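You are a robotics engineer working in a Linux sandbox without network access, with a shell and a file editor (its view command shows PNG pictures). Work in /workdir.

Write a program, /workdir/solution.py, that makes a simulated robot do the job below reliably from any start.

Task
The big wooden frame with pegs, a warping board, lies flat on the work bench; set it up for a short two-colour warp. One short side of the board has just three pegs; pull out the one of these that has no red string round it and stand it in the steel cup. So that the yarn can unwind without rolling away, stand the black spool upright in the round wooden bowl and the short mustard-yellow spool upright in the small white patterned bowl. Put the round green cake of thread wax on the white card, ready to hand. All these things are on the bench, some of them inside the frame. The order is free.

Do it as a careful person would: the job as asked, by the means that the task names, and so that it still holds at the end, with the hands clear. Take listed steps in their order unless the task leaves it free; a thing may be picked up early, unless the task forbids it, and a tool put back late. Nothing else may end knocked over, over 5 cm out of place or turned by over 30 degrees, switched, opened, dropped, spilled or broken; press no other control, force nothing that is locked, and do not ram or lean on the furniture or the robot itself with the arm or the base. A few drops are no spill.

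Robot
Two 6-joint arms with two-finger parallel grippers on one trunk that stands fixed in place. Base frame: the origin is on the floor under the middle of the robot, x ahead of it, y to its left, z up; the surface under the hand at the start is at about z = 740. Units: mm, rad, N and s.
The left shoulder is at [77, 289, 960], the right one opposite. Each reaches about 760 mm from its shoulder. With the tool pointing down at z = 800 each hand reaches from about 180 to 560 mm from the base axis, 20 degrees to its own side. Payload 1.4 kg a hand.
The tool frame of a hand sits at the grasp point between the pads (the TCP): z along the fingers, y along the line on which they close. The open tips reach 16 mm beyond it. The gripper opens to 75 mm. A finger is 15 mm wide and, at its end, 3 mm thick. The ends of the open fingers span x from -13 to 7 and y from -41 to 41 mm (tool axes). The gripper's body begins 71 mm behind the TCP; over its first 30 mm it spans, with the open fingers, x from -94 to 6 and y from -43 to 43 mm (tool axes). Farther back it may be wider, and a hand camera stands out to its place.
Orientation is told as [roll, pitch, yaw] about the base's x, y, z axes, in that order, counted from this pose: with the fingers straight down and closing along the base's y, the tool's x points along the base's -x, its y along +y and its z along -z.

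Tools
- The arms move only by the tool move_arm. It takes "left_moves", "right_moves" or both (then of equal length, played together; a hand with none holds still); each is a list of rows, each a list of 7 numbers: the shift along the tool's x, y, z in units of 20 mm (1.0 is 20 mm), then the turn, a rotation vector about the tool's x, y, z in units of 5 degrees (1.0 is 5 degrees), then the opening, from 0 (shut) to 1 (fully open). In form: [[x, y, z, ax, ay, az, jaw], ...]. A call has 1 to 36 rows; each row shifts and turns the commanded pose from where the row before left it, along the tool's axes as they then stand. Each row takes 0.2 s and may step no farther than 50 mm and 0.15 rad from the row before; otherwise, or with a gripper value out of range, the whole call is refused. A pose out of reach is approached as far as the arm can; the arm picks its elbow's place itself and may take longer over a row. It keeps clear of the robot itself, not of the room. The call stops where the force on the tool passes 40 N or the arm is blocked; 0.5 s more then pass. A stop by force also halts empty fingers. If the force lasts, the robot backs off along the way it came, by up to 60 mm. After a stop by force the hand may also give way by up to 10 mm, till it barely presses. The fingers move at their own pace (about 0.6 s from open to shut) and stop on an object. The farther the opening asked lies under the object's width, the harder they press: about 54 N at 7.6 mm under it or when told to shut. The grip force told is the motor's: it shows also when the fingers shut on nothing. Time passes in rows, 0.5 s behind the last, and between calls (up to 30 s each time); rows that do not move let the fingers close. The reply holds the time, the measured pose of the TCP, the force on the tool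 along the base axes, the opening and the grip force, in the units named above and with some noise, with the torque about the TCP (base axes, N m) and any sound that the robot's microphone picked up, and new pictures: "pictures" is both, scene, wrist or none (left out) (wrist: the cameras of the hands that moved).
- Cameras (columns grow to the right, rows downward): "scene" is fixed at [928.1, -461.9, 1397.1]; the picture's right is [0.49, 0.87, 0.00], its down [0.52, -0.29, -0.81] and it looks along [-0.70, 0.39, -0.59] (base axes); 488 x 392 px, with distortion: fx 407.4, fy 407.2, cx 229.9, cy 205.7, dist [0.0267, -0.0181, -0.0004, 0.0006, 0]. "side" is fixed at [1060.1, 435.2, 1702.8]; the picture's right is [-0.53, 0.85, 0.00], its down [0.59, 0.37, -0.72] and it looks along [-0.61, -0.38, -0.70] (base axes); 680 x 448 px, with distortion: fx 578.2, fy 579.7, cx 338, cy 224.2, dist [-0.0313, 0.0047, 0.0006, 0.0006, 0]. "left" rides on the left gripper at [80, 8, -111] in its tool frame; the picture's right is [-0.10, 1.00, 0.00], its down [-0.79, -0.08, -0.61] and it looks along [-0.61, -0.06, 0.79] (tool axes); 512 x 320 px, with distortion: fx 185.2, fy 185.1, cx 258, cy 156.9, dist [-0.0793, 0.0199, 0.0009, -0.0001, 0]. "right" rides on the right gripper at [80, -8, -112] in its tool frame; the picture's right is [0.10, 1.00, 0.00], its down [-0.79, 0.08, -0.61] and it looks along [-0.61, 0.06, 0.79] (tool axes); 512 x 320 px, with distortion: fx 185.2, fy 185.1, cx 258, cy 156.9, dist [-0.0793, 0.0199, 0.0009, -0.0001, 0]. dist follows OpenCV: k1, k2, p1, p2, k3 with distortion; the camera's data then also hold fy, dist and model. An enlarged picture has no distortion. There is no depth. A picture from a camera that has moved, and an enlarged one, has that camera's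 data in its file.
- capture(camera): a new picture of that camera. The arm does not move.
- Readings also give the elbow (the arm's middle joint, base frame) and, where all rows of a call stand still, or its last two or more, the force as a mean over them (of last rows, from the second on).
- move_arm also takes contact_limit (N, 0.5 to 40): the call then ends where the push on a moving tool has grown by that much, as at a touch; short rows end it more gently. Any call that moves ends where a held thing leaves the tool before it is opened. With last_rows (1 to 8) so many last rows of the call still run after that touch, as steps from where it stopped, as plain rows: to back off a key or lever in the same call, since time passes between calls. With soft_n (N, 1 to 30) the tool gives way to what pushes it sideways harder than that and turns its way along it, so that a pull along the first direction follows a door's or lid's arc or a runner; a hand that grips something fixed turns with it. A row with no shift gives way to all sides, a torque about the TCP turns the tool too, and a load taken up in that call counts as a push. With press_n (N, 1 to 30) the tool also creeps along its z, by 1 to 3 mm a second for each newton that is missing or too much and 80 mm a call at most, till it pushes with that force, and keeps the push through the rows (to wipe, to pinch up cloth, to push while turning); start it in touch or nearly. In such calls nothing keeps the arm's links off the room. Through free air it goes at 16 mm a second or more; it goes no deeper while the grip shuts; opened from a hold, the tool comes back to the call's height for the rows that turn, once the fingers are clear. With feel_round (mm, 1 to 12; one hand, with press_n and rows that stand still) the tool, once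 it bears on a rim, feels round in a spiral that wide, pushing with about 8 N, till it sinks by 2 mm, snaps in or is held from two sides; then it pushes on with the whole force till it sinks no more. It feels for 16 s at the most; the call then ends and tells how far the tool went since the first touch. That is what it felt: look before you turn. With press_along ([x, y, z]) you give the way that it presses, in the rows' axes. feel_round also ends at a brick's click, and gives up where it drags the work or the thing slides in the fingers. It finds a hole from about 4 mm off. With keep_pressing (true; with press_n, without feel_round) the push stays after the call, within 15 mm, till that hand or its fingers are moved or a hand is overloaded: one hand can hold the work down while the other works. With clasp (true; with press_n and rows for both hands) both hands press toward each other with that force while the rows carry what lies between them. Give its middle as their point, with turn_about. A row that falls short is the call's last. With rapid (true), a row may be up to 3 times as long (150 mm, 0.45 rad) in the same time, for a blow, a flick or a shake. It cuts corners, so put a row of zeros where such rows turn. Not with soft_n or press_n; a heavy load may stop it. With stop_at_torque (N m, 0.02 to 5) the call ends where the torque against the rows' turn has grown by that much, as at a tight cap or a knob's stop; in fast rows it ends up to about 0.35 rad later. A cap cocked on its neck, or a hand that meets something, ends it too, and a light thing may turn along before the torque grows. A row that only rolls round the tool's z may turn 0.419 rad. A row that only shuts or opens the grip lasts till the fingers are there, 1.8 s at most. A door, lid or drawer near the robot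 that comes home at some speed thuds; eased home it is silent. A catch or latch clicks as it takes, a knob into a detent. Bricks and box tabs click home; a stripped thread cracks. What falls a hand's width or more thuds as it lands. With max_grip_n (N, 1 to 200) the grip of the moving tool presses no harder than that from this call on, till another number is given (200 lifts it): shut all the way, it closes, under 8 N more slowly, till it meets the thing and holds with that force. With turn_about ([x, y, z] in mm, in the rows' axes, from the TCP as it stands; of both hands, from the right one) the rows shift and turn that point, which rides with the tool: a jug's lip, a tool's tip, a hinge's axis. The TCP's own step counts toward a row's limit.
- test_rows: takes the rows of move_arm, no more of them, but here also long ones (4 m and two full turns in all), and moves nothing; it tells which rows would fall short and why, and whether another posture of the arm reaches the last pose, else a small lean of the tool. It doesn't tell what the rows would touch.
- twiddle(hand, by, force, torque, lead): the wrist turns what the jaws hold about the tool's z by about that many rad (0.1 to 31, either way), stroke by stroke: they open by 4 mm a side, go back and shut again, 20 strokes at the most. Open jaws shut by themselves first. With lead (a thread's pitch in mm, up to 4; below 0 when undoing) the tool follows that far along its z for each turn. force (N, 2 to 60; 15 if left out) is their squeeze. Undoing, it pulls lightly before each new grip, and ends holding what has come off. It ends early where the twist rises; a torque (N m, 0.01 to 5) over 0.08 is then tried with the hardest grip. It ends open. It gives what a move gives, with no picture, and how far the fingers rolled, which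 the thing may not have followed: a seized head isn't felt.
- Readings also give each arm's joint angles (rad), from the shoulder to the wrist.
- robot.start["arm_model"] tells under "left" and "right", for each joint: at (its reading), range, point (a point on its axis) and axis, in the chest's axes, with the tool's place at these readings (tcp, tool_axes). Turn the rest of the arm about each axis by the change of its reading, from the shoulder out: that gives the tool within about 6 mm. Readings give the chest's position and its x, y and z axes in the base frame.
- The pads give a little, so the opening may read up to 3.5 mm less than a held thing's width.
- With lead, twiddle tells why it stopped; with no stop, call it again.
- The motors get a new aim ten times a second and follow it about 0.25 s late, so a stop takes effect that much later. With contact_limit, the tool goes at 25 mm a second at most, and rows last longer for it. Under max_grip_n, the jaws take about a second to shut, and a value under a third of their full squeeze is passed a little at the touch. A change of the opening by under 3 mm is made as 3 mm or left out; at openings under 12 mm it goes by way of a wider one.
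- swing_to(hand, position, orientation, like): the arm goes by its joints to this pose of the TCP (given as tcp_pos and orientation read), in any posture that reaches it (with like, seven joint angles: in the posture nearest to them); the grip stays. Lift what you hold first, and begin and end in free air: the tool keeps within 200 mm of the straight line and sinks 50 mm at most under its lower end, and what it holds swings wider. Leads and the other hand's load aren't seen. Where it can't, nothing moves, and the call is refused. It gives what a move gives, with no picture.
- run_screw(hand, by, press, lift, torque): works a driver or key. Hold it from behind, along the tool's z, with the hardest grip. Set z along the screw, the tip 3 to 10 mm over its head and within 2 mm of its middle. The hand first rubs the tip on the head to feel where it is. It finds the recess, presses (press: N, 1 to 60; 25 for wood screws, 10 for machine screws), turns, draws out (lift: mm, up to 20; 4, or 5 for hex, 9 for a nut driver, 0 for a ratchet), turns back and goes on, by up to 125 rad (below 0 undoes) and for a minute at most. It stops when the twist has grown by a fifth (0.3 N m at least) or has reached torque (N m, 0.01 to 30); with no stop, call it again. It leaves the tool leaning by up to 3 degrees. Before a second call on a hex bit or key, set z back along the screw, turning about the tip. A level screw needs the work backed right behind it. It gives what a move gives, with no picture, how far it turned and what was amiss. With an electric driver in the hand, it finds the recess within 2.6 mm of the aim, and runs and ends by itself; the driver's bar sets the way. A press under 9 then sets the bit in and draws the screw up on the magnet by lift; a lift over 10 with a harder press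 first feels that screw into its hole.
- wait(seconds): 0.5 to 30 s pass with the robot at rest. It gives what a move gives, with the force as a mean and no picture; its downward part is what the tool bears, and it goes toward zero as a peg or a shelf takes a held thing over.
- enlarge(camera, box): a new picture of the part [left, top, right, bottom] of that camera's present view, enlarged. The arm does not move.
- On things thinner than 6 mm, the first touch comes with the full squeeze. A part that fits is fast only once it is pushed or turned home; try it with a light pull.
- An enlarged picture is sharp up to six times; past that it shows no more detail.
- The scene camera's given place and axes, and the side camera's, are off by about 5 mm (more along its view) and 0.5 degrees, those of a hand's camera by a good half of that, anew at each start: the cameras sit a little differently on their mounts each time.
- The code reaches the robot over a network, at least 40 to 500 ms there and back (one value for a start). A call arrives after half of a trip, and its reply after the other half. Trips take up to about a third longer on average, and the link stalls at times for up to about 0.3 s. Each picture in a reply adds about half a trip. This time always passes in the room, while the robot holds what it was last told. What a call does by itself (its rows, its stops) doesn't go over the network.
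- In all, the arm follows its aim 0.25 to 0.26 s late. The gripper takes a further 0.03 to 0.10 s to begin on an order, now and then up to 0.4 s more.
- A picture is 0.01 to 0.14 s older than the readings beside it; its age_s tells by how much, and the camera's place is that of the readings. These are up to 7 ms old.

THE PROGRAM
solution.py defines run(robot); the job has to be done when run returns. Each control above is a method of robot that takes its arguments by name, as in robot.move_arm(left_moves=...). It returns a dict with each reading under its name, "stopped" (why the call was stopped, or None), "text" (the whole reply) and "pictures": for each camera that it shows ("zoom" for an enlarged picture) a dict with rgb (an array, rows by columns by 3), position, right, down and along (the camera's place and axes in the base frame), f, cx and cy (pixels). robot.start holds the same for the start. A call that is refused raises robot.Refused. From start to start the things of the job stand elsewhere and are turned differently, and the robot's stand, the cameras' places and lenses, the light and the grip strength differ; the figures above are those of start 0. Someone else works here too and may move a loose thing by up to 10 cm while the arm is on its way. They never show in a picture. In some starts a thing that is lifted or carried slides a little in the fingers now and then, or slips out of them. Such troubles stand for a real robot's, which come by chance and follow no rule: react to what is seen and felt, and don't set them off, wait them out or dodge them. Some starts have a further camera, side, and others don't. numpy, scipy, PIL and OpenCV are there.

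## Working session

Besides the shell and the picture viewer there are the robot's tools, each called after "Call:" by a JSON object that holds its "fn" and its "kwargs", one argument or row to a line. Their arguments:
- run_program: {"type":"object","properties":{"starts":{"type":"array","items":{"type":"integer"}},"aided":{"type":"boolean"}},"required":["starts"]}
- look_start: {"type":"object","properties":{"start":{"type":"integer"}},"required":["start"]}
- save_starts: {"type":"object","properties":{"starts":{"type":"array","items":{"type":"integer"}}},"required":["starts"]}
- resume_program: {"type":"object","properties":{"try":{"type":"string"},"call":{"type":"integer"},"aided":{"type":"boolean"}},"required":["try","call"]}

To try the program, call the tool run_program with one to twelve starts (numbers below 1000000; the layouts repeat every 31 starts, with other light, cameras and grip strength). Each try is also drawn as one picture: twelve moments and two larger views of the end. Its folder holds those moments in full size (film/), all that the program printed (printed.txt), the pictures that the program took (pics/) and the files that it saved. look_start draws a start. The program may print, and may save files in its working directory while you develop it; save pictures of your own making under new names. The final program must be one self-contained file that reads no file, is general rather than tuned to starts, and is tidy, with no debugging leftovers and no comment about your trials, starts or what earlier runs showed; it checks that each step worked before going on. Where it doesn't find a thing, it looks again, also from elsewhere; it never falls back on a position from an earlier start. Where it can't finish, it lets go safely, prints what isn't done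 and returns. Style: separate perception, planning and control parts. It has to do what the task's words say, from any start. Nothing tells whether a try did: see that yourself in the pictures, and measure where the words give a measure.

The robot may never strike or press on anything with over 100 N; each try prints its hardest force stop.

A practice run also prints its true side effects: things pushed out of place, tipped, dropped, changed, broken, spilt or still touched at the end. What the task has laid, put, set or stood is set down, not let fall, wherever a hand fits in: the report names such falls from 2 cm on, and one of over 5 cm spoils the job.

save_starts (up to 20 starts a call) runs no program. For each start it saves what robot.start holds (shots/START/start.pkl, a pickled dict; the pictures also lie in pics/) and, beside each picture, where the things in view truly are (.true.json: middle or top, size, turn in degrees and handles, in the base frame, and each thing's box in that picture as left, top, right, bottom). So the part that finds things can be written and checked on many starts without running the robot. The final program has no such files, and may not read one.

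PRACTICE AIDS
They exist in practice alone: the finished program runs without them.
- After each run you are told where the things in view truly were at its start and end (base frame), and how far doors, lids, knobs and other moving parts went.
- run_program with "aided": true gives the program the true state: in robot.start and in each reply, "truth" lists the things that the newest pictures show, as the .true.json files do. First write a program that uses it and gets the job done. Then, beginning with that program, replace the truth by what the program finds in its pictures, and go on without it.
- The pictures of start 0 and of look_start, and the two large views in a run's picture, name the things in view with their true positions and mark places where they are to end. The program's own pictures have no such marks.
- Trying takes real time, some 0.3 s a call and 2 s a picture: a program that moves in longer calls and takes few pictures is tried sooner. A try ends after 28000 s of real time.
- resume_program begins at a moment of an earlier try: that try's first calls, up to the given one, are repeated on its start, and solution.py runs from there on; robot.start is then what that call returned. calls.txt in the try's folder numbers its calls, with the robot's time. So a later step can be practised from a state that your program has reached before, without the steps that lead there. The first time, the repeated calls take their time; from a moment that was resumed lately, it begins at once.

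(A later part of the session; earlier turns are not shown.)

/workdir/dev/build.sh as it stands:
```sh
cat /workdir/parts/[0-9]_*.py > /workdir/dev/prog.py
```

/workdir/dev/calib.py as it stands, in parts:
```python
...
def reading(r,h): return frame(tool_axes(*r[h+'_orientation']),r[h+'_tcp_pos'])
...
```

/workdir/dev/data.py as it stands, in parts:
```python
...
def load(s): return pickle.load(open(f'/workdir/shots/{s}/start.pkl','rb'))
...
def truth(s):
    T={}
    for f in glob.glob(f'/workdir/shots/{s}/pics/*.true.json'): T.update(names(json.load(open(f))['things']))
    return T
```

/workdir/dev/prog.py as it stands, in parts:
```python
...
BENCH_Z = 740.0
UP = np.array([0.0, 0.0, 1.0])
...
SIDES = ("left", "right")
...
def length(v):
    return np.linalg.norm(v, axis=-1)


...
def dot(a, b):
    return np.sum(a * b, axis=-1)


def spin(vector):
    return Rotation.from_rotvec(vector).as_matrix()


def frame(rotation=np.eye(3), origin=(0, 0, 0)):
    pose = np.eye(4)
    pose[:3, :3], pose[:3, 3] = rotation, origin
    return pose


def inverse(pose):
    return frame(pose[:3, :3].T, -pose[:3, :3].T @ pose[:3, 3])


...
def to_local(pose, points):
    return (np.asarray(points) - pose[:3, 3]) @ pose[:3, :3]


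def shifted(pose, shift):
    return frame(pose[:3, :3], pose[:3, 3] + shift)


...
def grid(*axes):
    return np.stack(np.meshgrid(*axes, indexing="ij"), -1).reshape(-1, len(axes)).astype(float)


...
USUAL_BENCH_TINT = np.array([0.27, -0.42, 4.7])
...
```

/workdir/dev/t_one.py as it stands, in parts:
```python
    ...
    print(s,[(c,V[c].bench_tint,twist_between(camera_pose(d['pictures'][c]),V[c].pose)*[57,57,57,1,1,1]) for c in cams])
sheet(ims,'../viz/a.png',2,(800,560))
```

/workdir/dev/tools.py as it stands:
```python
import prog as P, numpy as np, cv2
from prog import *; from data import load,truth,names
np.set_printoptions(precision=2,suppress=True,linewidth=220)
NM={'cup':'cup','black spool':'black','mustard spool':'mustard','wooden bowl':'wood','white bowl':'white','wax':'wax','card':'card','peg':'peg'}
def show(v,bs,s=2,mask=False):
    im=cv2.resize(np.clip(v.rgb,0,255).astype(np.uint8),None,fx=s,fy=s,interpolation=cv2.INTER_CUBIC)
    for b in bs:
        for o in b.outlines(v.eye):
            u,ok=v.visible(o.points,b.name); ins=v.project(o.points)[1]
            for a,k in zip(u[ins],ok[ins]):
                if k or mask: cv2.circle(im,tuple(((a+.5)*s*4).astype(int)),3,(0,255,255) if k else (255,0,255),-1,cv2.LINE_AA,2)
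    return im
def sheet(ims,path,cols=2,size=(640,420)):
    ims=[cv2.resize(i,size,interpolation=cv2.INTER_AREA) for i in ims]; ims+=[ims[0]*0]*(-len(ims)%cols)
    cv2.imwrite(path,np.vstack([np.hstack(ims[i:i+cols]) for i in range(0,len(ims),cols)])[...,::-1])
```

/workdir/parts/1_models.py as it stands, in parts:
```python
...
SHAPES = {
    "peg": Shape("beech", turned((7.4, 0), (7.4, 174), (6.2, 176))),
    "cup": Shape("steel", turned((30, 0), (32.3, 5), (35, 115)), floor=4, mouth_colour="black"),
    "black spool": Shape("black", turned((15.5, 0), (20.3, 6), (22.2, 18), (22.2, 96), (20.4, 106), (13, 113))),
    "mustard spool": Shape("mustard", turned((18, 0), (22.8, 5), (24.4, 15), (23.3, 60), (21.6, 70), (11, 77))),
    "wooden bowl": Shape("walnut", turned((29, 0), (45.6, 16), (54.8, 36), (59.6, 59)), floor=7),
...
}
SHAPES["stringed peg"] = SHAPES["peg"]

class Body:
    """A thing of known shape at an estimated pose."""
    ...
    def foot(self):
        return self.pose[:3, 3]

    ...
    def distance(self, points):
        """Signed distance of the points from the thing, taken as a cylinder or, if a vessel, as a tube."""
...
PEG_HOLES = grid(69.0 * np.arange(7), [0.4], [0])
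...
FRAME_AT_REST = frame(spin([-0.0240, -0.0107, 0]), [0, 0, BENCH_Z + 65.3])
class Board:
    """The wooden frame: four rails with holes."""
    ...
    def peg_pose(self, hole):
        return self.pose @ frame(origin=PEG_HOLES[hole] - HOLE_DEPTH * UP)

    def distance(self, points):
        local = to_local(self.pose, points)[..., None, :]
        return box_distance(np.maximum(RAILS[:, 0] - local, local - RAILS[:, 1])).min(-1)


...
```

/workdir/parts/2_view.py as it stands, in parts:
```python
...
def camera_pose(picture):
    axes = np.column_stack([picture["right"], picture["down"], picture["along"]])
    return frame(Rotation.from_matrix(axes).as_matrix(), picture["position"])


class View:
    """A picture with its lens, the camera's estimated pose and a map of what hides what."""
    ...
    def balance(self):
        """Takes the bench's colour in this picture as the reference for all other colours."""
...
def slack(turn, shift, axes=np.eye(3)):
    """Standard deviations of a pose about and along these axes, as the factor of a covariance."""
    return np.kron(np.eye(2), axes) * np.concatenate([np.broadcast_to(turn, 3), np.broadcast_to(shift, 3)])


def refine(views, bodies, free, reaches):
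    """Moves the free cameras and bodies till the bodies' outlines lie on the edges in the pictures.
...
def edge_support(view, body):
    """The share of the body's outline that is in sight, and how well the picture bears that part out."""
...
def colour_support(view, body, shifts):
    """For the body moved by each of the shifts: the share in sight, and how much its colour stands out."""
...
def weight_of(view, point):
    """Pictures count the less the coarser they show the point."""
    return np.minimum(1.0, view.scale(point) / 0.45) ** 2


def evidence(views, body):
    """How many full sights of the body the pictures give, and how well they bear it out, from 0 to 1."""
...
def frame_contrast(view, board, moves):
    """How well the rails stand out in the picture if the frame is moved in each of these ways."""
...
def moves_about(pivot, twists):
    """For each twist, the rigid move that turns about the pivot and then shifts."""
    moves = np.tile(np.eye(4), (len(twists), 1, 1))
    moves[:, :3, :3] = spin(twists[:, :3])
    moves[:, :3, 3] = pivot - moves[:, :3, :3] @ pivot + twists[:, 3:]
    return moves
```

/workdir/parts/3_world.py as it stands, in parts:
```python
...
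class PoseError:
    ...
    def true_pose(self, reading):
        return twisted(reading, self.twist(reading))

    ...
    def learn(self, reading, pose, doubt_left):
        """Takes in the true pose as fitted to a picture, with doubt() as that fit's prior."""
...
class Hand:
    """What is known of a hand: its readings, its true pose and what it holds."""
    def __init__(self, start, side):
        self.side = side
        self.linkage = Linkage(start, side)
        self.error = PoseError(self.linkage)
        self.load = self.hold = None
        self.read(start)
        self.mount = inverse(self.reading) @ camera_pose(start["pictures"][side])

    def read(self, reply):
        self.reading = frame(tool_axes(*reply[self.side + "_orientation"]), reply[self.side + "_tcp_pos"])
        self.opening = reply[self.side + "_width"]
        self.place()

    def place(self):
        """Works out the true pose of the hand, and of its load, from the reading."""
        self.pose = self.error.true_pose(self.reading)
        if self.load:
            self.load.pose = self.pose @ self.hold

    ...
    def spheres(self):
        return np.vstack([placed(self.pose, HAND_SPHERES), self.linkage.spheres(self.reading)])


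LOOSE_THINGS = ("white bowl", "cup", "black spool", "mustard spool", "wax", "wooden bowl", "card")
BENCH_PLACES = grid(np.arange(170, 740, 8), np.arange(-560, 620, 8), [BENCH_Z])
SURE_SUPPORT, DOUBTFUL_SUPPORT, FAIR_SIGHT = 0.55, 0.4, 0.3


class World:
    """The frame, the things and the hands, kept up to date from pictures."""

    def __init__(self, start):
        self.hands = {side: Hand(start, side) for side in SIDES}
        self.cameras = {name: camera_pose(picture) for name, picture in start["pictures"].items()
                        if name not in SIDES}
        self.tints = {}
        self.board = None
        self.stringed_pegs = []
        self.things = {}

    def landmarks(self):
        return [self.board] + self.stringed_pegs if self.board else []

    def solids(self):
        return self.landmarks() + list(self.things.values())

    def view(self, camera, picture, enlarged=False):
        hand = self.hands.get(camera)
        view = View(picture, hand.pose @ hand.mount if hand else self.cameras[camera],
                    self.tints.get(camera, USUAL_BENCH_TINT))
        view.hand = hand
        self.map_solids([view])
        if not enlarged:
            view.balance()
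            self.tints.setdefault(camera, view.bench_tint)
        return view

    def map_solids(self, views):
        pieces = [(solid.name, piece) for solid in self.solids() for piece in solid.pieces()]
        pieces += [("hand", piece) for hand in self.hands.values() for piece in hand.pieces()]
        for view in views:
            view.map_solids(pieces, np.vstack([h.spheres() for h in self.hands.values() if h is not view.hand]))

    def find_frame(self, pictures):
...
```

View /workdir/viz/a.png

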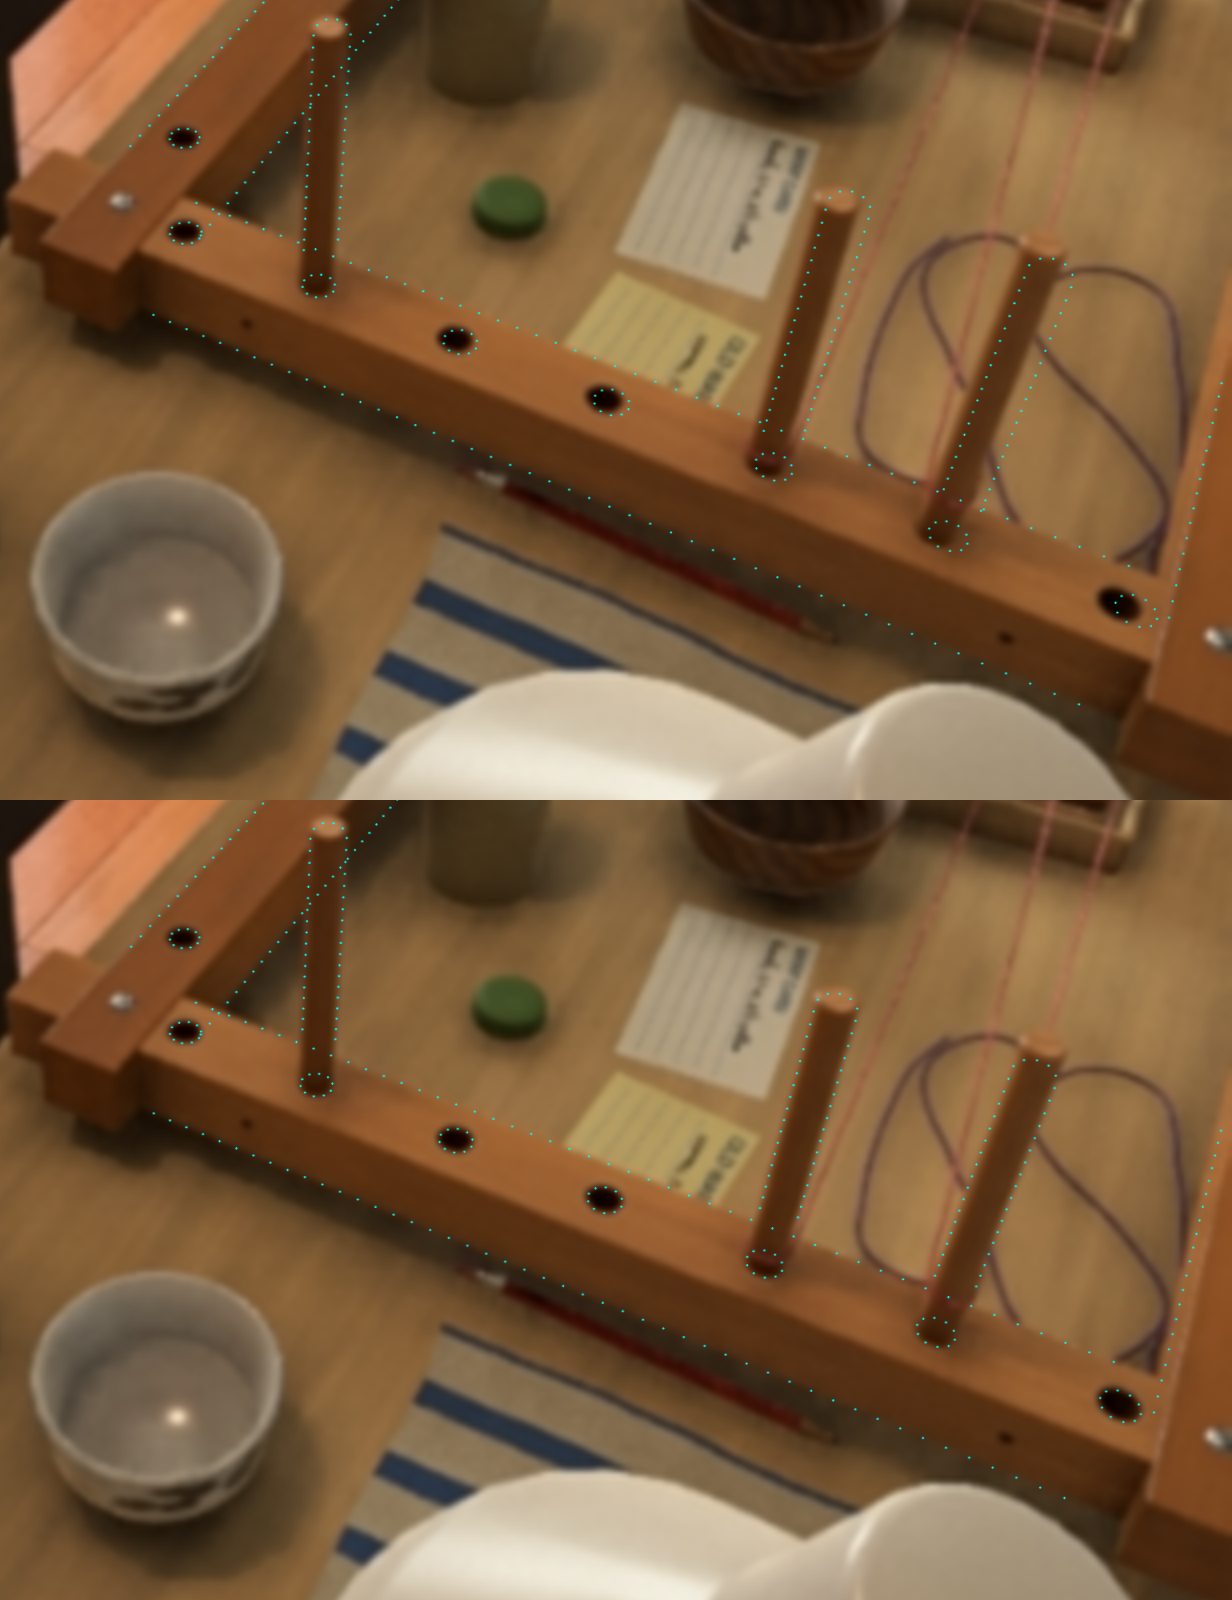

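```bash
cd /workdir/parts; python - <<'E'
p='3_world.py'; s=open(p).read()
a=s.index('LOOSE_THINGS =')
s=s[:a]+'''LOOSE_THINGS = ("white bowl", "cup", "black spool", "mustard spool", "wax", "wooden bowl", "card")
BENCH_PLACES = grid(np.arange(170, 740, 8), np.arange(-560, 620, 8), [BENCH_Z])
SURE_SUPPORT, DOUBTFUL_SUPPORT, FAIR_SIGHT = 0.55, 0.4, 0.3


def peaks(scores, places, apart, count):
    """Indices of the best scores whose places lie that far apart."""
    scores, found = scores.copy(), []
    for _ in range(count):
        found.append(np.argmax(scores))
        scores[length(places - places[found[-1]]) < apart] = -np.inf
    return found


def resting_slack(body, shift):
    """The freedom of a thing that stays on its foot."""
    return slack([0, 0, 0.02 * shift * (body.name == "card")], [shift, shift, 0])


def fixed_camera_slack(view):
    return slack(0.007, [4, 4, 12], view.pose[:3, :3])


class World:
    """The frame, the things and the hands, kept up to date from pictures."""

    def __init__(self, start):
        self.hands = {side: Hand(start, side) for side in SIDES}
        self.cameras = {name: camera_pose(picture) for name, picture in start["pictures"].items()
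                        if name not in SIDES}
        self.tints = {}
        self.board = None
        self.pegs = []
        self.things = {}

    def landmarks(self):
        return [self.board] + self.pegs if self.board else []

    def solids(self):
        return self.landmarks() + list(self.things.values())

    def resting(self):
        """The things that no hand holds."""
        return [thing for thing in self.things.values() if all(thing is not h.load for h in self.hands.values())]

    def view(self, camera, picture, enlarged=False):
        hand = self.hands.get(camera)
        view = View(picture, hand.pose @ hand.mount if hand else self.cameras[camera],
                    self.tints.get(camera, USUAL_BENCH_TINT))
        view.camera, view.hand = camera, hand
        self.map_solids([view])
        if not enlarged:
            view.balance()
            self.tints.setdefault(camera, view.bench_tint)
        return view

    def map_solids(self, views):
        pieces = [(solid.name, piece) for solid in self.solids() for piece in solid.pieces()]
        pieces += [("hand", piece) for hand in self.hands.values() for piece in hand.pieces()]
        for view in views:
            view.map_solids(pieces, np.vstack([h.spheres() for h in self.hands.values() if h is not view.hand]))

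    def survey(self, pictures):
        """Builds the world from a picture of every camera; tells whether the frame and its pegs were found."""
        views = [self.view(camera, picture) for camera, picture in pictures.items()]
        fixed = [view for view in views if not view.hand]
        self.pegs, self.things = [], {}
        self.board = self._find_frame(fixed)
        if not self.board:
            return False
        self.update(fixed)
        self.update(views)
        pegs = [Body("fixed peg", self.board.peg_pose(hole)) for hole in range(len(PEG_HOLES))]
        supports = np.array([evidence(views, peg)[1] for peg in pegs])
        self.pegs = [pegs[hole] for hole in sorted(np.argsort(-supports)[:3])]
        free = {thing: resting_slack(thing, 4) for thing in self.things.values()}
        free.update({view: fixed_camera_slack(view) for view in fixed})
        refine(fixed, self.solids(), free, (6, 5, 4, 3, 2))
        self.cameras = {view.camera: view.pose for view in fixed}
        self.update(views)
        return all(evidence(views, peg)[1] > SURE_SUPPORT for peg in self.pegs)

    @staticmethod
    def _find_frame(views):
        board = Board(shifted(FRAME_AT_REST, [360, -150, 0]))
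        for turns, xs, ys in ((np.arange(-0.28, 0.29, 0.035), np.arange(-156, 157, 12), np.arange(-204, 205, 12)),
                              (np.arange(-0.04, 0.05, 0.01), np.arange(-15, 16, 5), np.arange(-15, 16, 5))):
            moves = moves_about(board.pivot, grid([0], [0], turns, xs, ys, [0]))
            scores = sum(frame_contrast(view, board, moves) for view in views)
            board.pose = moves[np.argmax(scores)] @ board.pose
        free = {view: fixed_camera_slack(view) for view in views}
        free[board] = slack([0, 0, 0.02], [8, 8, 0])
        refine(views, [board], free, (7, 6, 5, 4, 3, 2, 2))
        return board if max(edge_support(view, board)[1] for view in views) > SURE_SUPPORT else None

    def update(self, views):
        """Takes in pictures of one moment: places the hands by the frame, then follows or finds the things."""
        views = [view for view in views if not view.hand or self._register(view)]
        self.map_solids(views)
        if views:
            for name in LOOSE_THINGS:
                self._follow(name, views)
            self._fit_together(views)
        return views

    def _register(self, view):
        """Fits a hand camera's pose to the frame and the things; tells whether they bear it out."""
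        hand, marks = view.hand, self.landmarks() + self.resting()
        doubt = hand.error.doubt(hand.reading)
        view.pivot = hand.pose[:3, 3]

        def fit(pose, prior, reaches):
            view.pose = pose
            refine([view], marks, {view: prior}, reaches)
            shares, supports = np.array([edge_support(view, mark) for mark in marks]).T
            shares[0] *= 8
            return shares @ supports / (shares.sum() + 0.3), view.pose

        first = view.pose
        support, pose = fit(first, np.linalg.cholesky(doubt), (7, 5, 3))
        if support < SURE_SUPPORT or np.trace(doubt[:3, :3]) > 0.04 ** 2:
            turns = np.radians(grid(*[np.arange(-9, 9.1, 1.5)] * 3))
            moves = moves_about(view.pivot, np.hstack([turns, 0 * turns]))
            view.pose = first
            scores = frame_contrast(view, self.board, moves) - dot(turns, turns)
            fits = [fit(inverse(moves[i]) @ first, slack(0.03, 6), (8, 6, 4, 3)) for i in peaks(scores, turns, 0.06, 6)]
            support, pose = max(fits + [(support, pose)], key=lambda result: result[0])
        if support < DOUBTFUL_SUPPORT:
            return False
        view.pose = pose
        hand.place(pose @ inverse(hand.mount))
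        view.pivot = hand.pose[:3, 3]
        return True

    def _follow(self, name, views):
        """Keeps a thing where it was unless the pictures speak against that; else searches for it."""
        known = self.things.get(name)
        if known:
            if known not in self.resting():
                return
            settled = Body(name, known.pose)
            refine(views, [settled], {settled: resting_slack(settled, 5)}, (6, 4))
            sights, support = evidence(views, settled)
            if support > SURE_SUPPORT and sights > FAIR_SIGHT:
                known.pose = settled.pose
            if support > SURE_SUPPORT or sights < FAIR_SIGHT:
                return
        found, best = self._search(name, views)
        if found and (not known or best > support + 0.15):
            self.things[name] = found
        elif known and support < DOUBTFUL_SUPPORT / 2 and sights > 2 * FAIR_SIGHT:
            del self.things[name]
        else:
            return
        self.map_solids(views)

    def _search(self, name, views):
        """The place on the bench where the pictures bear the thing out best, and how well they do."""
        shape = SHAPES[name]
        places = BENCH_PLACES[self.board.distance(BENCH_PLACES + 40 * UP) > 0.5 * shape.radius]
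        turns = [0.0]
        if name == "card":
            places, turns = places[(places[:, :2] % 16 < 8).all(1)], np.arange(0, np.pi, np.pi / 6)
        trials = []
        for turn in turns:
            model = Body(name, frame(spin(turn * UP)))
            shares, contrasts = np.array([colour_support(view, model, places) for view in views]).swapaxes(0, 1)
            weights = shares ** 2 * [weight_of(view, places) for view in views]
            scores = dot(weights.T, contrasts.T) / (weights.sum(0) + FAIR_SIGHT)
            trials += [(scores[i], Body(name, shifted(model.pose, places[i]))) for i in peaks(scores, places, 40, 3)]
        found, best = None, SURE_SUPPORT
        for _, body in sorted(trials, key=lambda trial: -trial[0])[:4]:
            for reaches in ((8, 6, 4), (4, 3)):
                refine(views, [body], {body: resting_slack(body, 8)}, reaches)
            sights, support = evidence(views, body)
            if sights > FAIR_SIGHT and support > best:
                found, best = body, support
        return found, best

    def _fit_together(self, views):
        """Fits the hand cameras and the things jointly, and learns the hands' errors from that."""
        things = [thing for thing in self.resting() if evidence(views, thing)[1] > DOUBTFUL_SUPPORT]
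        free = {thing: resting_slack(thing, 1.5) for thing in things}
        free.update({view: np.linalg.cholesky(view.hand.error.doubt(view.hand.reading))
                     for view in views if view.hand})
        if free:
            left = refine(views, self.landmarks() + things, free, (4, 3, 2))
        for view in views:
            if view.hand:
                view.hand.error.learn(view.hand.reading, view.pose @ inverse(view.hand.mount), left[view])
                view.hand.place()
'''
s=s.replace('''    def place(self):
        """Works out the true pose of the hand, and of its load, from the reading."""
        self.pose = self.error.true_pose(self.reading)
''','''    def place(self, pose=None):
        """Sets the true pose of the hand and of its load; by default it is worked out from the reading."""
        self.pose = self.error.true_pose(self.reading) if pose is None else pose
''')
open(p,'w').write(s)
p='1_models.py'; s=open(p).read(); s=s.replace('stringed peg','fixed peg'); open(p,'w').write(s)
E
cd ../dev; sh build.sh; cat > t_survey.py <<'E'
from tools import *; import sys,time
noside=len(sys.argv)>2
for s in eval(sys.argv[1]):
    d=load(s); T=truth(s); t0=time.time()
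    if noside: del d['pictures']['side']
    W=World(d); ok=W.survey(d['pictures']); t1=time.time()
    if not W.board: print(s,'NO FRAME'); continue
    V=[W.view(c,p) for c,p in d['pictures'].items()]
    off=Body('peg',W.board.peg_pose(1)).middle-T['peg']['centre']; yaw=np.arctan2(W.board.pose[1,0],W.board.pose[0,0])+np.radians(.15)
    o=''
    for n in LOOSE_THINGS:
        b=W.things.get(n); t=T.get(NM[n])
        if not b: o+=f' | {n} MISSING'; continue
        e=length(((b.foot-off-T['peg']['centre'])@spin(yaw*UP)+T['peg']['centre']-t['centre'])[:2]) if t else -1
        o+=' | %s %.1f%s %.2f'%(n[:3],e,' BAD' if e>5 else '',evidence(V,b)[1])
    print(s,ok,'t %.1f'%(t1-t0),'frame',np.array([edge_support(v,W.board)[1] for v in V]),'pegs',[int(round(to_local(W.board.pose,p.foot)[0]/69)) for p in W.pegs],np.array([evidence(V,p)[1] for p in W.pegs]),o,flush=True)
sheet([show(v,W.solids(),2,True) for v in V],'../viz/a.png')
E
export OMP_NUM_THREADS=1; python t_survey.py "range(31)" n > /tmp/a.txt 2>&1 & python t_survey.py "range(31)" > /tmp/b.txt 2>&1; wait; cat /tmp/a.txt /tmp/b.txt
```

```text
0 True t 3.0 frame [0.89 0.74 0.93] pegs [1, 4, 5] [0.83 0.87 0.88]  | whi 1.0 0.94 | cup 0.7 0.81 | bla 0.2 0.99 | mus 0.9 0.98 | wax 0.6 0.97 | woo 0.4 0.77 | car 0.8 0.99
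1 True t 2.8 frame [0.87 0.73 0.86] pegs [1, 4, 5] [0.78 0.83 0.65]  | whi 2.4 0.86 | cup 2.4 0.79 | bla 1.9 1.00 | mus 1.7 0.85 | wax 1.3 0.93 | woo 2.3 0.84 | car 1.7 1.00
2 True t 2.7 frame [0.75 0.71 0.84] pegs [1, 4, 5] [0.82 0.86 0.87]  | whi 1.5 0.93 | cup 1.0 0.86 | bla 1.2 0.94 | mus 1.9 0.96 | wax 0.7 0.95 | woo 0.6 0.83 | car 0.6 0.99
3 True t 3.0 frame [0.85 0.78 0.93] pegs [1, 4, 5] [0.73 0.85 0.85]  | whi 2.1 0.97 | cup 1.1 0.82 | bla 0.4 0.99 | mus 1.4 0.98 | wax 0.4 0.99 | woo 0.7 0.79 | car 1.1 0.99
4 True t 2.9 frame [0.91 0.73 0.9 ] pegs [1, 4, 5] [0.62 0.82 0.89]  | whi 1.9 0.93 | cup 0.8 0.83 | bla 0.5 0.97 | mus 1.6 0.94 | wax 0.7 0.98 | woo 0.4 0.70 | car 1.2 1.00
5 True t 3.0 frame [0.78 0.75 0.77] pegs [1, 4, 5] [0.79 0.83 0.85]  | whi 2.2 0.94 | cup 1.2 0.76 | bla 1.3 0.99 | mus 1.4 0.97 | wax 0.5 0.96 | woo 1.4 0.84 | car 0.9 1.00
6 True t 3.1 frame [0.79 0.66 0.67] pegs [1, 4, 5] [0.85 0.88 0.91]  | whi 1.4 0.87 | cup 0.3 0.80 | bla 1.9 0.97 | mus 1.5 0.95 | wax 0.8 0.99 | woo 1.1 0.84 | car 0.9 1.00
7 True t 3.1 frame [0.72 0.47 0.78] pegs [1, 4, 5] [0.77 0.85 0.85]  | whi 1.4 0.92 | cup 1.7 0.81 | bla 0.5 0.98 | mus 1.1 0.93 | wax 0.3 1.00 | woo 0.6 0.84 | car 0.8 1.00
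8 False t 3.5 frame [0.83 0.7  0.76] pegs [1, 4, 5] [0.51 0.68 0.69]  | whi 1.9 0.93 | cup 1.4 0.82 | bla 0.9 1.00 | mus 1.8 0.96 | wax 0.4 0.96 | woo 0.8 0.73 | car 0.5 1.00
9 True t 3.4 frame [0.85 0.71 0.83] pegs [1, 4, 5] [0.82 0.83 0.73]  | whi 1.2 0.94 | cup 1.6 0.81 | bla 0.8 0.99 | mus 0.7 0.96 | wax 0.1 1.00 | woo 0.9 0.86 | car 0.3 1.00
10 True t 3.4 frame [0.86 0.74 0.86] pegs [1, 4, 5] [0.68 0.85 0.86]  | whi 1.8 0.94 | cup 1.8 0.78 | bla 0.6 0.99 | mus 1.3 0.98 | wax 1.1 0.93 | woo 1.2 0.76 | car 1.6 1.00
11 True t 2.9 frame [0.85 0.75 0.86] pegs [1, 4, 5] [0.72 0.84 0.84]  | whi 2.0 0.93 | cup 2.1 0.80 | bla 0.7 0.97 | mus 2.0 0.99 | wax 0.6 0.99 | woo 0.7 0.81 | car 1.0 1.00
12 True t 3.1 frame [0.75 0.7  0.85] pegs [1, 4, 5] [0.83 0.9  0.94]  | whi 1.8 0.94 | cup 0.4 0.66 | bla 0.4 0.98 | mus 1.1 0.94 | wax 0.6 0.99 | woo 1.2 0.80 | car 304.5 BAD 0.83
13 True t 2.8 frame [0.96 0.64 0.76] pegs [1, 4, 5] [0.84 0.87 0.87]  | whi 2.3 0.85 | cup 0.2 0.79 | bla 1.8 0.99 | mus 1.4 0.97 | wax 1.6 1.00 | woo 1.2 0.85 | car 1.4 0.99
14 True t 3.1 frame [0.87 0.83 0.91] pegs [1, 4, 5] [0.81 0.76 0.79]  | whi 2.5 0.94 | cup 1.2 0.83 | bla 0.3 0.99 | mus 1.4 0.98 | wax 0.9 0.99 | woo -1.0 0.79 | car 1.2 1.00
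15 False t 2.9 frame [0.76 0.79 0.84] pegs [1, 5, 6] [0.51 0.73 0.44]  | whi 3.7 0.98 | cup 1.4 0.85 | bla 1.2 1.00 | mus 3.6 0.95 | wax 0.9 0.99 | woo 0.6 0.79 | car 1.5 0.99
16 True t 3.2 frame [0.83 0.62 0.79] pegs [1, 4, 5] [0.55 0.83 0.85]  | whi 1.7 0.85 | cup 0.9 0.84 | bla 1.2 0.97 | mus 1.8 0.97 | wax 0.3 0.96 | woo 0.9 0.85 | car 0.5 0.99
17 True t 3.2 frame [0.93 0.81 0.89] pegs [1, 4, 5] [0.6  0.86 0.88]  | whi 1.8 0.95 | cup 0.3 0.84 | bla 0.1 1.00 | mus 1.3 0.96 | wax 0.8 0.99 | woo 0.4 0.84 | car 1.1 1.00
18 True t 3.1 frame [0.89 0.74 0.93] pegs [1, 4, 5] [0.63 0.87 0.88]  | whi 1.9 0.94 | cup 1.0 0.80 | bla 0.4 0.99 | mus 1.4 0.96 | wax 0.6 0.94 | woo 0.9 0.83 | car 0.6 1.00
19 True t 3.2 frame [0.92 0.75 0.78] pegs [1, 4, 5] [0.68 0.85 0.83]  | whi 1.5 0.96 | cup 0.8 0.84 | bla 0.3 0.99 | mus 1.0 0.99 | wax 0.6 0.92 | woo 0.7 0.81 | car 0.5 1.00
20 True t 3.0 frame [0.86 0.81 0.87] pegs [1, 4, 5] [0.71 0.86 0.79]  | whi 2.8 0.89 | cup 0.4 0.82 | bla 0.4 0.99 | mus 1.5 0.97 | wax 0.5 0.99 | woo 0.2 0.78 | car 1.4 1.00
21 True t 3.1 frame [0.86 0.73 0.88] pegs [1, 4, 5] [0.82 0.87 0.94]  | whi 1.6 0.97 | cup 0.4 0.83 | bla 0.7 1.00 | mus 1.3 0.94 | wax 0.8 0.97 | woo 0.5 0.87 | car 1.2 1.00
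22 True t 3.1 frame [0.87 0.71 0.85] pegs [1, 4, 5] [0.76 0.86 0.89]  | whi 2.5 0.90 | cup 2.8 0.77 | bla 1.1 0.97 | mus 1.9 0.98 | wax 1.3 0.96 | woo 2.1 0.75 | car 1.5 1.00
23 True t 3.5 frame [0.68 0.81 0.9 ] pegs [1, 4, 5] [0.8  0.67 0.66]  | whi 0.9 0.99 | cup 1.3 0.81 | bla 0.6 0.99 | mus 1.3 0.99 | wax 0.3 0.97 | woo 1.0 0.76 | car 0.6 1.00
24 False t 3.3 frame [0.75 0.77 0.92] pegs [1, 4, 5] [0.7  0.46 0.73]  | whi 1.7 0.98 | cup 1.4 0.86 | bla 1.4 0.94 | mus 2.2 0.97 | wax 0.6 0.99 | woo 1.7 0.88 | car 0.5 1.00
25 True t 3.4 frame [0.84 0.83 0.87] pegs [1, 4, 5] [0.7  0.84 0.85]  | whi 2.7 0.89 | cup 1.3 0.81 | bla 0.2 0.98 | mus 1.9 0.89 | wax 0.8 1.00 | woo 0.8 0.80 | car 1.3 0.99
26 True t 3.3 frame [0.7  0.51 0.83] pegs [1, 4, 5] [0.85 0.86 0.87]  | whi 2.3 0.92 | cup 0.9 0.87 | bla 0.3 0.90 | mus 2.4 0.94 | wax 0.4 0.98 | woo 0.3 0.77 | car 1.0 0.98
27 True t 3.2 frame [0.84 0.76 0.83] pegs [1, 4, 5] [0.68 0.86 0.87]  | whi 1.8 0.93 | cup 1.5 0.82 | bla 0.4 0.96 | mus 1.9 0.96 | wax 0.5 1.00 | woo 0.9 0.85 | car 0.8 1.00
28 NO FRAME
29 True t 3.1 frame [0.8  0.79 0.88] pegs [1, 4, 5] [0.73 0.85 0.84]  | whi 2.5 0.90 | cup 0.6 0.79 | bla 1.0 1.00 | mus 1.4 0.93 | wax 0.8 0.98 | woo 0.9 0.83 | car 1.2 1.00
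30 True t 3.3 frame [0.84 0.59 0.9 ] pegs [1, 4, 5] [0.8  0.91 0.96]  | whi 1.9 0.95 | cup 1.3 0.84 | bla 0.9 0.98 | mus 1.8 0.96 | wax 0.8 0.99 | woo 0.7 0.71 | car 1.2 0.99
0 True t 4.6 frame [0.88 0.72 0.93 0.94] pegs [1, 4, 5] [0.84 0.86 0.87]  | whi 1.0 0.95 | cup 0.7 0.84 | bla 0.2 0.97 | mus 1.0 0.98 | wax 0.1 0.98 | woo 0.5 0.81 | car 0.7 1.00
1 True t 4.3 frame [0.86 0.73 0.85 0.77] pegs [1, 4, 5] [0.79 0.84 0.73]  | whi 2.4 0.87 | cup 2.4 0.79 | bla 1.3 1.00 | mus 1.7 0.85 | wax 1.1 0.93 | woo 1.9 0.86 | car 1.4 1.00
2 True t 4.5 frame [0.76 0.71 0.84 0.91] pegs [1, 4, 5] [0.82 0.86 0.86]  | whi 0.9 0.94 | cup 0.3 0.85 | bla 0.9 0.97 | mus 1.2 0.96 | wax 0.6 0.97 | woo 1.0 0.80 | car 0.9 1.00
3 True t 4.8 frame [0.85 0.78 0.92 0.97] pegs [1, 4, 5] [0.75 0.85 0.82]  | whi 1.6 0.98 | cup 0.6 0.82 | bla 0.7 0.98 | mus 0.9 0.97 | wax 0.5 0.99 | woo 0.8 0.79 | car 0.9 1.00
4 True t 4.8 frame [0.89 0.73 0.9  0.87] pegs [1, 4, 5] [0.68 0.81 0.86]  | whi 1.4 0.96 | cup 1.0 0.83 | bla 0.3 0.97 | mus 1.0 0.95 | wax 0.6 0.99 | woo 0.6 0.75 | car 1.1 1.00
5 True t 4.8 frame [0.78 0.74 0.79 0.93] pegs [1, 4, 5] [0.77 0.84 0.84]  | whi 1.4 0.96 | cup 0.8 0.78 | bla 0.1 0.98 | mus 0.7 0.97 | wax 0.3 0.97 | woo 0.4 0.88 | car 0.4 1.00
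6 True t 5.0 frame [0.8  0.69 0.65 0.77] pegs [1, 4, 5] [0.68 0.82 0.83]  | whi 1.1 0.90 | cup 0.4 0.82 | bla 1.4 0.97 | mus 0.7 0.94 | wax 1.1 0.95 | woo 0.7 0.81 | car 0.8 1.00
7 True t 4.6 frame [0.72 0.46 0.78 0.88] pegs [1, 4, 5] [0.79 0.86 0.84]  | whi 0.9 0.93 | cup 0.7 0.82 | bla 0.3 0.97 | mus 0.9 0.93 | wax 0.4 1.00 | woo 0.7 0.83 | car 0.5 1.00
8 True t 4.5 frame [0.84 0.7  0.75 0.89] pegs [1, 4, 5] [0.62 0.76 0.8 ]  | whi 1.1 0.94 | cup 0.6 0.82 | bla 1.1 0.99 | mus 1.0 0.96 | wax 0.5 0.97 | woo 0.9 0.76 | car 0.5 1.00
9 True t 4.6 frame [0.83 0.72 0.85 0.87] pegs [1, 4, 5] [0.79 0.84 0.74]  | whi 0.9 0.95 | cup 0.7 0.81 | bla 1.1 0.99 | mus 0.7 0.96 | wax 0.6 1.00 | woo 1.2 0.86 | car 0.9 1.00
10 True t 4.5 frame [0.85 0.75 0.86 0.75] pegs [1, 4, 5] [0.65 0.77 0.85]  | whi 2.0 0.96 | cup 2.0 0.81 | bla 0.8 0.98 | mus 1.8 0.98 | wax 1.1 0.96 | woo 0.6 0.80 | car 1.4 1.00
11 True t 4.9 frame [0.85 0.75 0.87 0.9 ] pegs [1, 4, 5] [0.71 0.83 0.85]  | whi 1.8 0.92 | cup 1.2 0.82 | bla 1.1 0.94 | mus 1.5 0.98 | wax 0.4 0.99 | woo 0.6 0.81 | car 0.7 0.99
12 True t 4.8 frame [0.75 0.7  0.86 0.95] pegs [1, 4, 5] [0.8  0.88 0.84]  | whi 1.6 0.96 | cup 0.7 0.73 | bla 0.2 0.97 | mus 0.9 0.94 | wax 0.6 0.99 | woo 0.7 0.83 | car 0.4 0.98
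13 True t 4.7 frame [0.94 0.65 0.77 0.82] pegs [1, 4, 5] [0.82 0.87 0.78]  | whi 1.4 0.85 | cup 0.7 0.80 | bla 1.3 0.99 | mus 1.0 0.93 | wax 0.3 0.99 | woo 0.6 0.86 | car 0.3 0.99
14 True t 4.8 frame [0.86 0.82 0.92 0.88] pegs [1, 4, 5] [0.8  0.82 0.83]  | whi 1.8 0.95 | cup 0.7 0.83 | bla 0.4 0.97 | mus 0.8 0.97 | wax 0.8 0.99 | woo -1.0 0.80 | car 0.7 1.00
15 True t 5.0 frame [0.76 0.82 0.87 0.9 ] pegs [1, 4, 5] [0.65 0.62 0.81]  | whi 1.7 0.98 | cup 0.6 0.86 | bla 0.8 0.99 | mus 1.9 0.95 | wax 0.4 0.99 | woo 0.4 0.85 | car 0.4 1.00
16 True t 5.1 frame [0.82 0.62 0.8  0.79] pegs [1, 4, 5] [0.67 0.86 0.86]  | whi 0.8 0.88 | cup 0.4 0.85 | bla 0.7 0.97 | mus 0.9 0.96 | wax 0.4 0.98 | woo 0.6 0.90 | car 0.5 1.00
17 True t 4.9 frame [0.92 0.8  0.9  0.88] pegs [1, 4, 5] [0.64 0.85 0.86]  | whi 1.3 0.96 | cup 0.5 0.85 | bla 0.3 0.99 | mus 1.0 0.95 | wax 0.5 0.99 | woo 0.4 0.85 | car 0.7 1.00
18 True t 5.1 frame [0.9  0.73 0.94 0.9 ] pegs [1, 4, 5] [0.68 0.87 0.87]  | whi 1.5 0.94 | cup 0.5 0.81 | bla 0.5 0.99 | mus 1.0 0.97 | wax 0.4 0.97 | woo 0.9 0.86 | car 0.3 1.00
19 True t 5.0 frame [0.92 0.75 0.79 0.89] pegs [1, 4, 5] [0.66 0.86 0.85]  | whi 1.5 0.94 | cup 0.8 0.84 | bla 0.5 0.98 | mus 0.9 0.98 | wax 0.4 0.97 | woo 1.0 0.83 | car 0.9 1.00
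20 True t 4.8 frame [0.82 0.81 0.87 0.9 ] pegs [1, 4, 5] [0.65 0.85 0.83]  | whi 3.4 0.91 | cup 1.1 0.82 | bla 0.1 0.99 | mus 1.7 0.97 | wax 0.8 0.99 | woo 0.2 0.76 | car 1.2 1.00
21 True t 4.7 frame [0.86 0.74 0.89 0.87] pegs [1, 4, 5] [0.82 0.85 0.84]  | whi 1.6 0.97 | cup 0.4 0.83 | bla 0.6 1.00 | mus 1.1 0.94 | wax 0.4 0.98 | woo 0.5 0.87 | car 0.7 1.00
22 True t 4.7 frame [0.86 0.7  0.86 0.79] pegs [1, 4, 5] [0.78 0.69 0.83]  | whi 2.4 0.92 | cup 2.0 0.77 | bla 0.9 0.97 | mus 1.9 0.98 | wax 1.3 0.97 | woo 1.3 0.78 | car 1.5 1.00
23 True t 5.1 frame [0.69 0.82 0.9  0.7 ] pegs [1, 4, 5] [0.78 0.61 0.68]  | whi 1.1 0.98 | cup 1.3 0.83 | bla 0.8 0.97 | mus 1.2 0.98 | wax 1.1 0.98 | woo 0.8 0.76 | car 1.1 1.00
24 True t 5.0 frame [0.73 0.78 0.92 0.86] pegs [1, 4, 5] [0.76 0.68 0.79]  | whi 1.7 0.95 | cup 1.9 0.85 | bla 2.9 0.96 | mus 2.0 0.97 | wax 1.3 0.97 | woo 1.5 0.85 | car 1.6 1.00
25 True t 5.0 frame [0.85 0.83 0.88 0.94] pegs [1, 4, 5] [0.74 0.86 0.77]  | whi 1.7 0.90 | cup 1.0 0.81 | bla 0.8 0.98 | mus 1.2 0.90 | wax 0.3 1.00 | woo 0.6 0.85 | car 0.3 1.00
26 True t 5.0 frame [0.7  0.49 0.84 0.83] pegs [1, 4, 5] [0.87 0.85 0.85]  | whi 1.0 0.92 | cup 1.0 0.87 | bla 0.3 0.91 | mus 0.9 0.94 | wax 0.5 0.99 | woo 0.4 0.76 | car 0.6 0.99
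27 True t 5.3 frame [0.84 0.78 0.84 0.88] pegs [1, 4, 5] [0.73 0.87 0.86]  | whi 0.6 0.94 | cup 0.1 0.83 | bla 0.8 0.98 | mus 0.7 0.96 | wax 0.5 1.00 | woo 0.8 0.86 | car 0.6 1.00
28 True t 4.9 frame [0.58 0.71 0.93 0.86] pegs [1, 4, 5] [0.85 0.87 0.78]  | whi 1.8 0.94 | cup 1.5 0.82 | bla 1.3 0.95 | mus 1.7 0.97 | wax 0.6 0.95 | woo 1.5 0.74 | car 1.1 0.99
29 True t 5.1 frame [0.81 0.78 0.88 0.88] pegs [1, 4, 5] [0.74 0.84 0.81]  | whi 1.8 0.92 | cup 0.2 0.82 | bla 0.6 0.97 | mus 0.8 0.93 | wax 0.6 0.99 | woo 1.0 0.80 | car 0.8 1.00
30 True t 5.0 frame [0.83 0.58 0.9  0.84] pegs [1, 4, 5] [0.8  0.88 0.86]  | whi 1.5 0.96 | cup 1.3 0.85 | bla 0.7 0.95 | mus 1.1 0.95 | wax 0.7 0.99 | woo 0.5 0.78 | car 0.8 0.99
```

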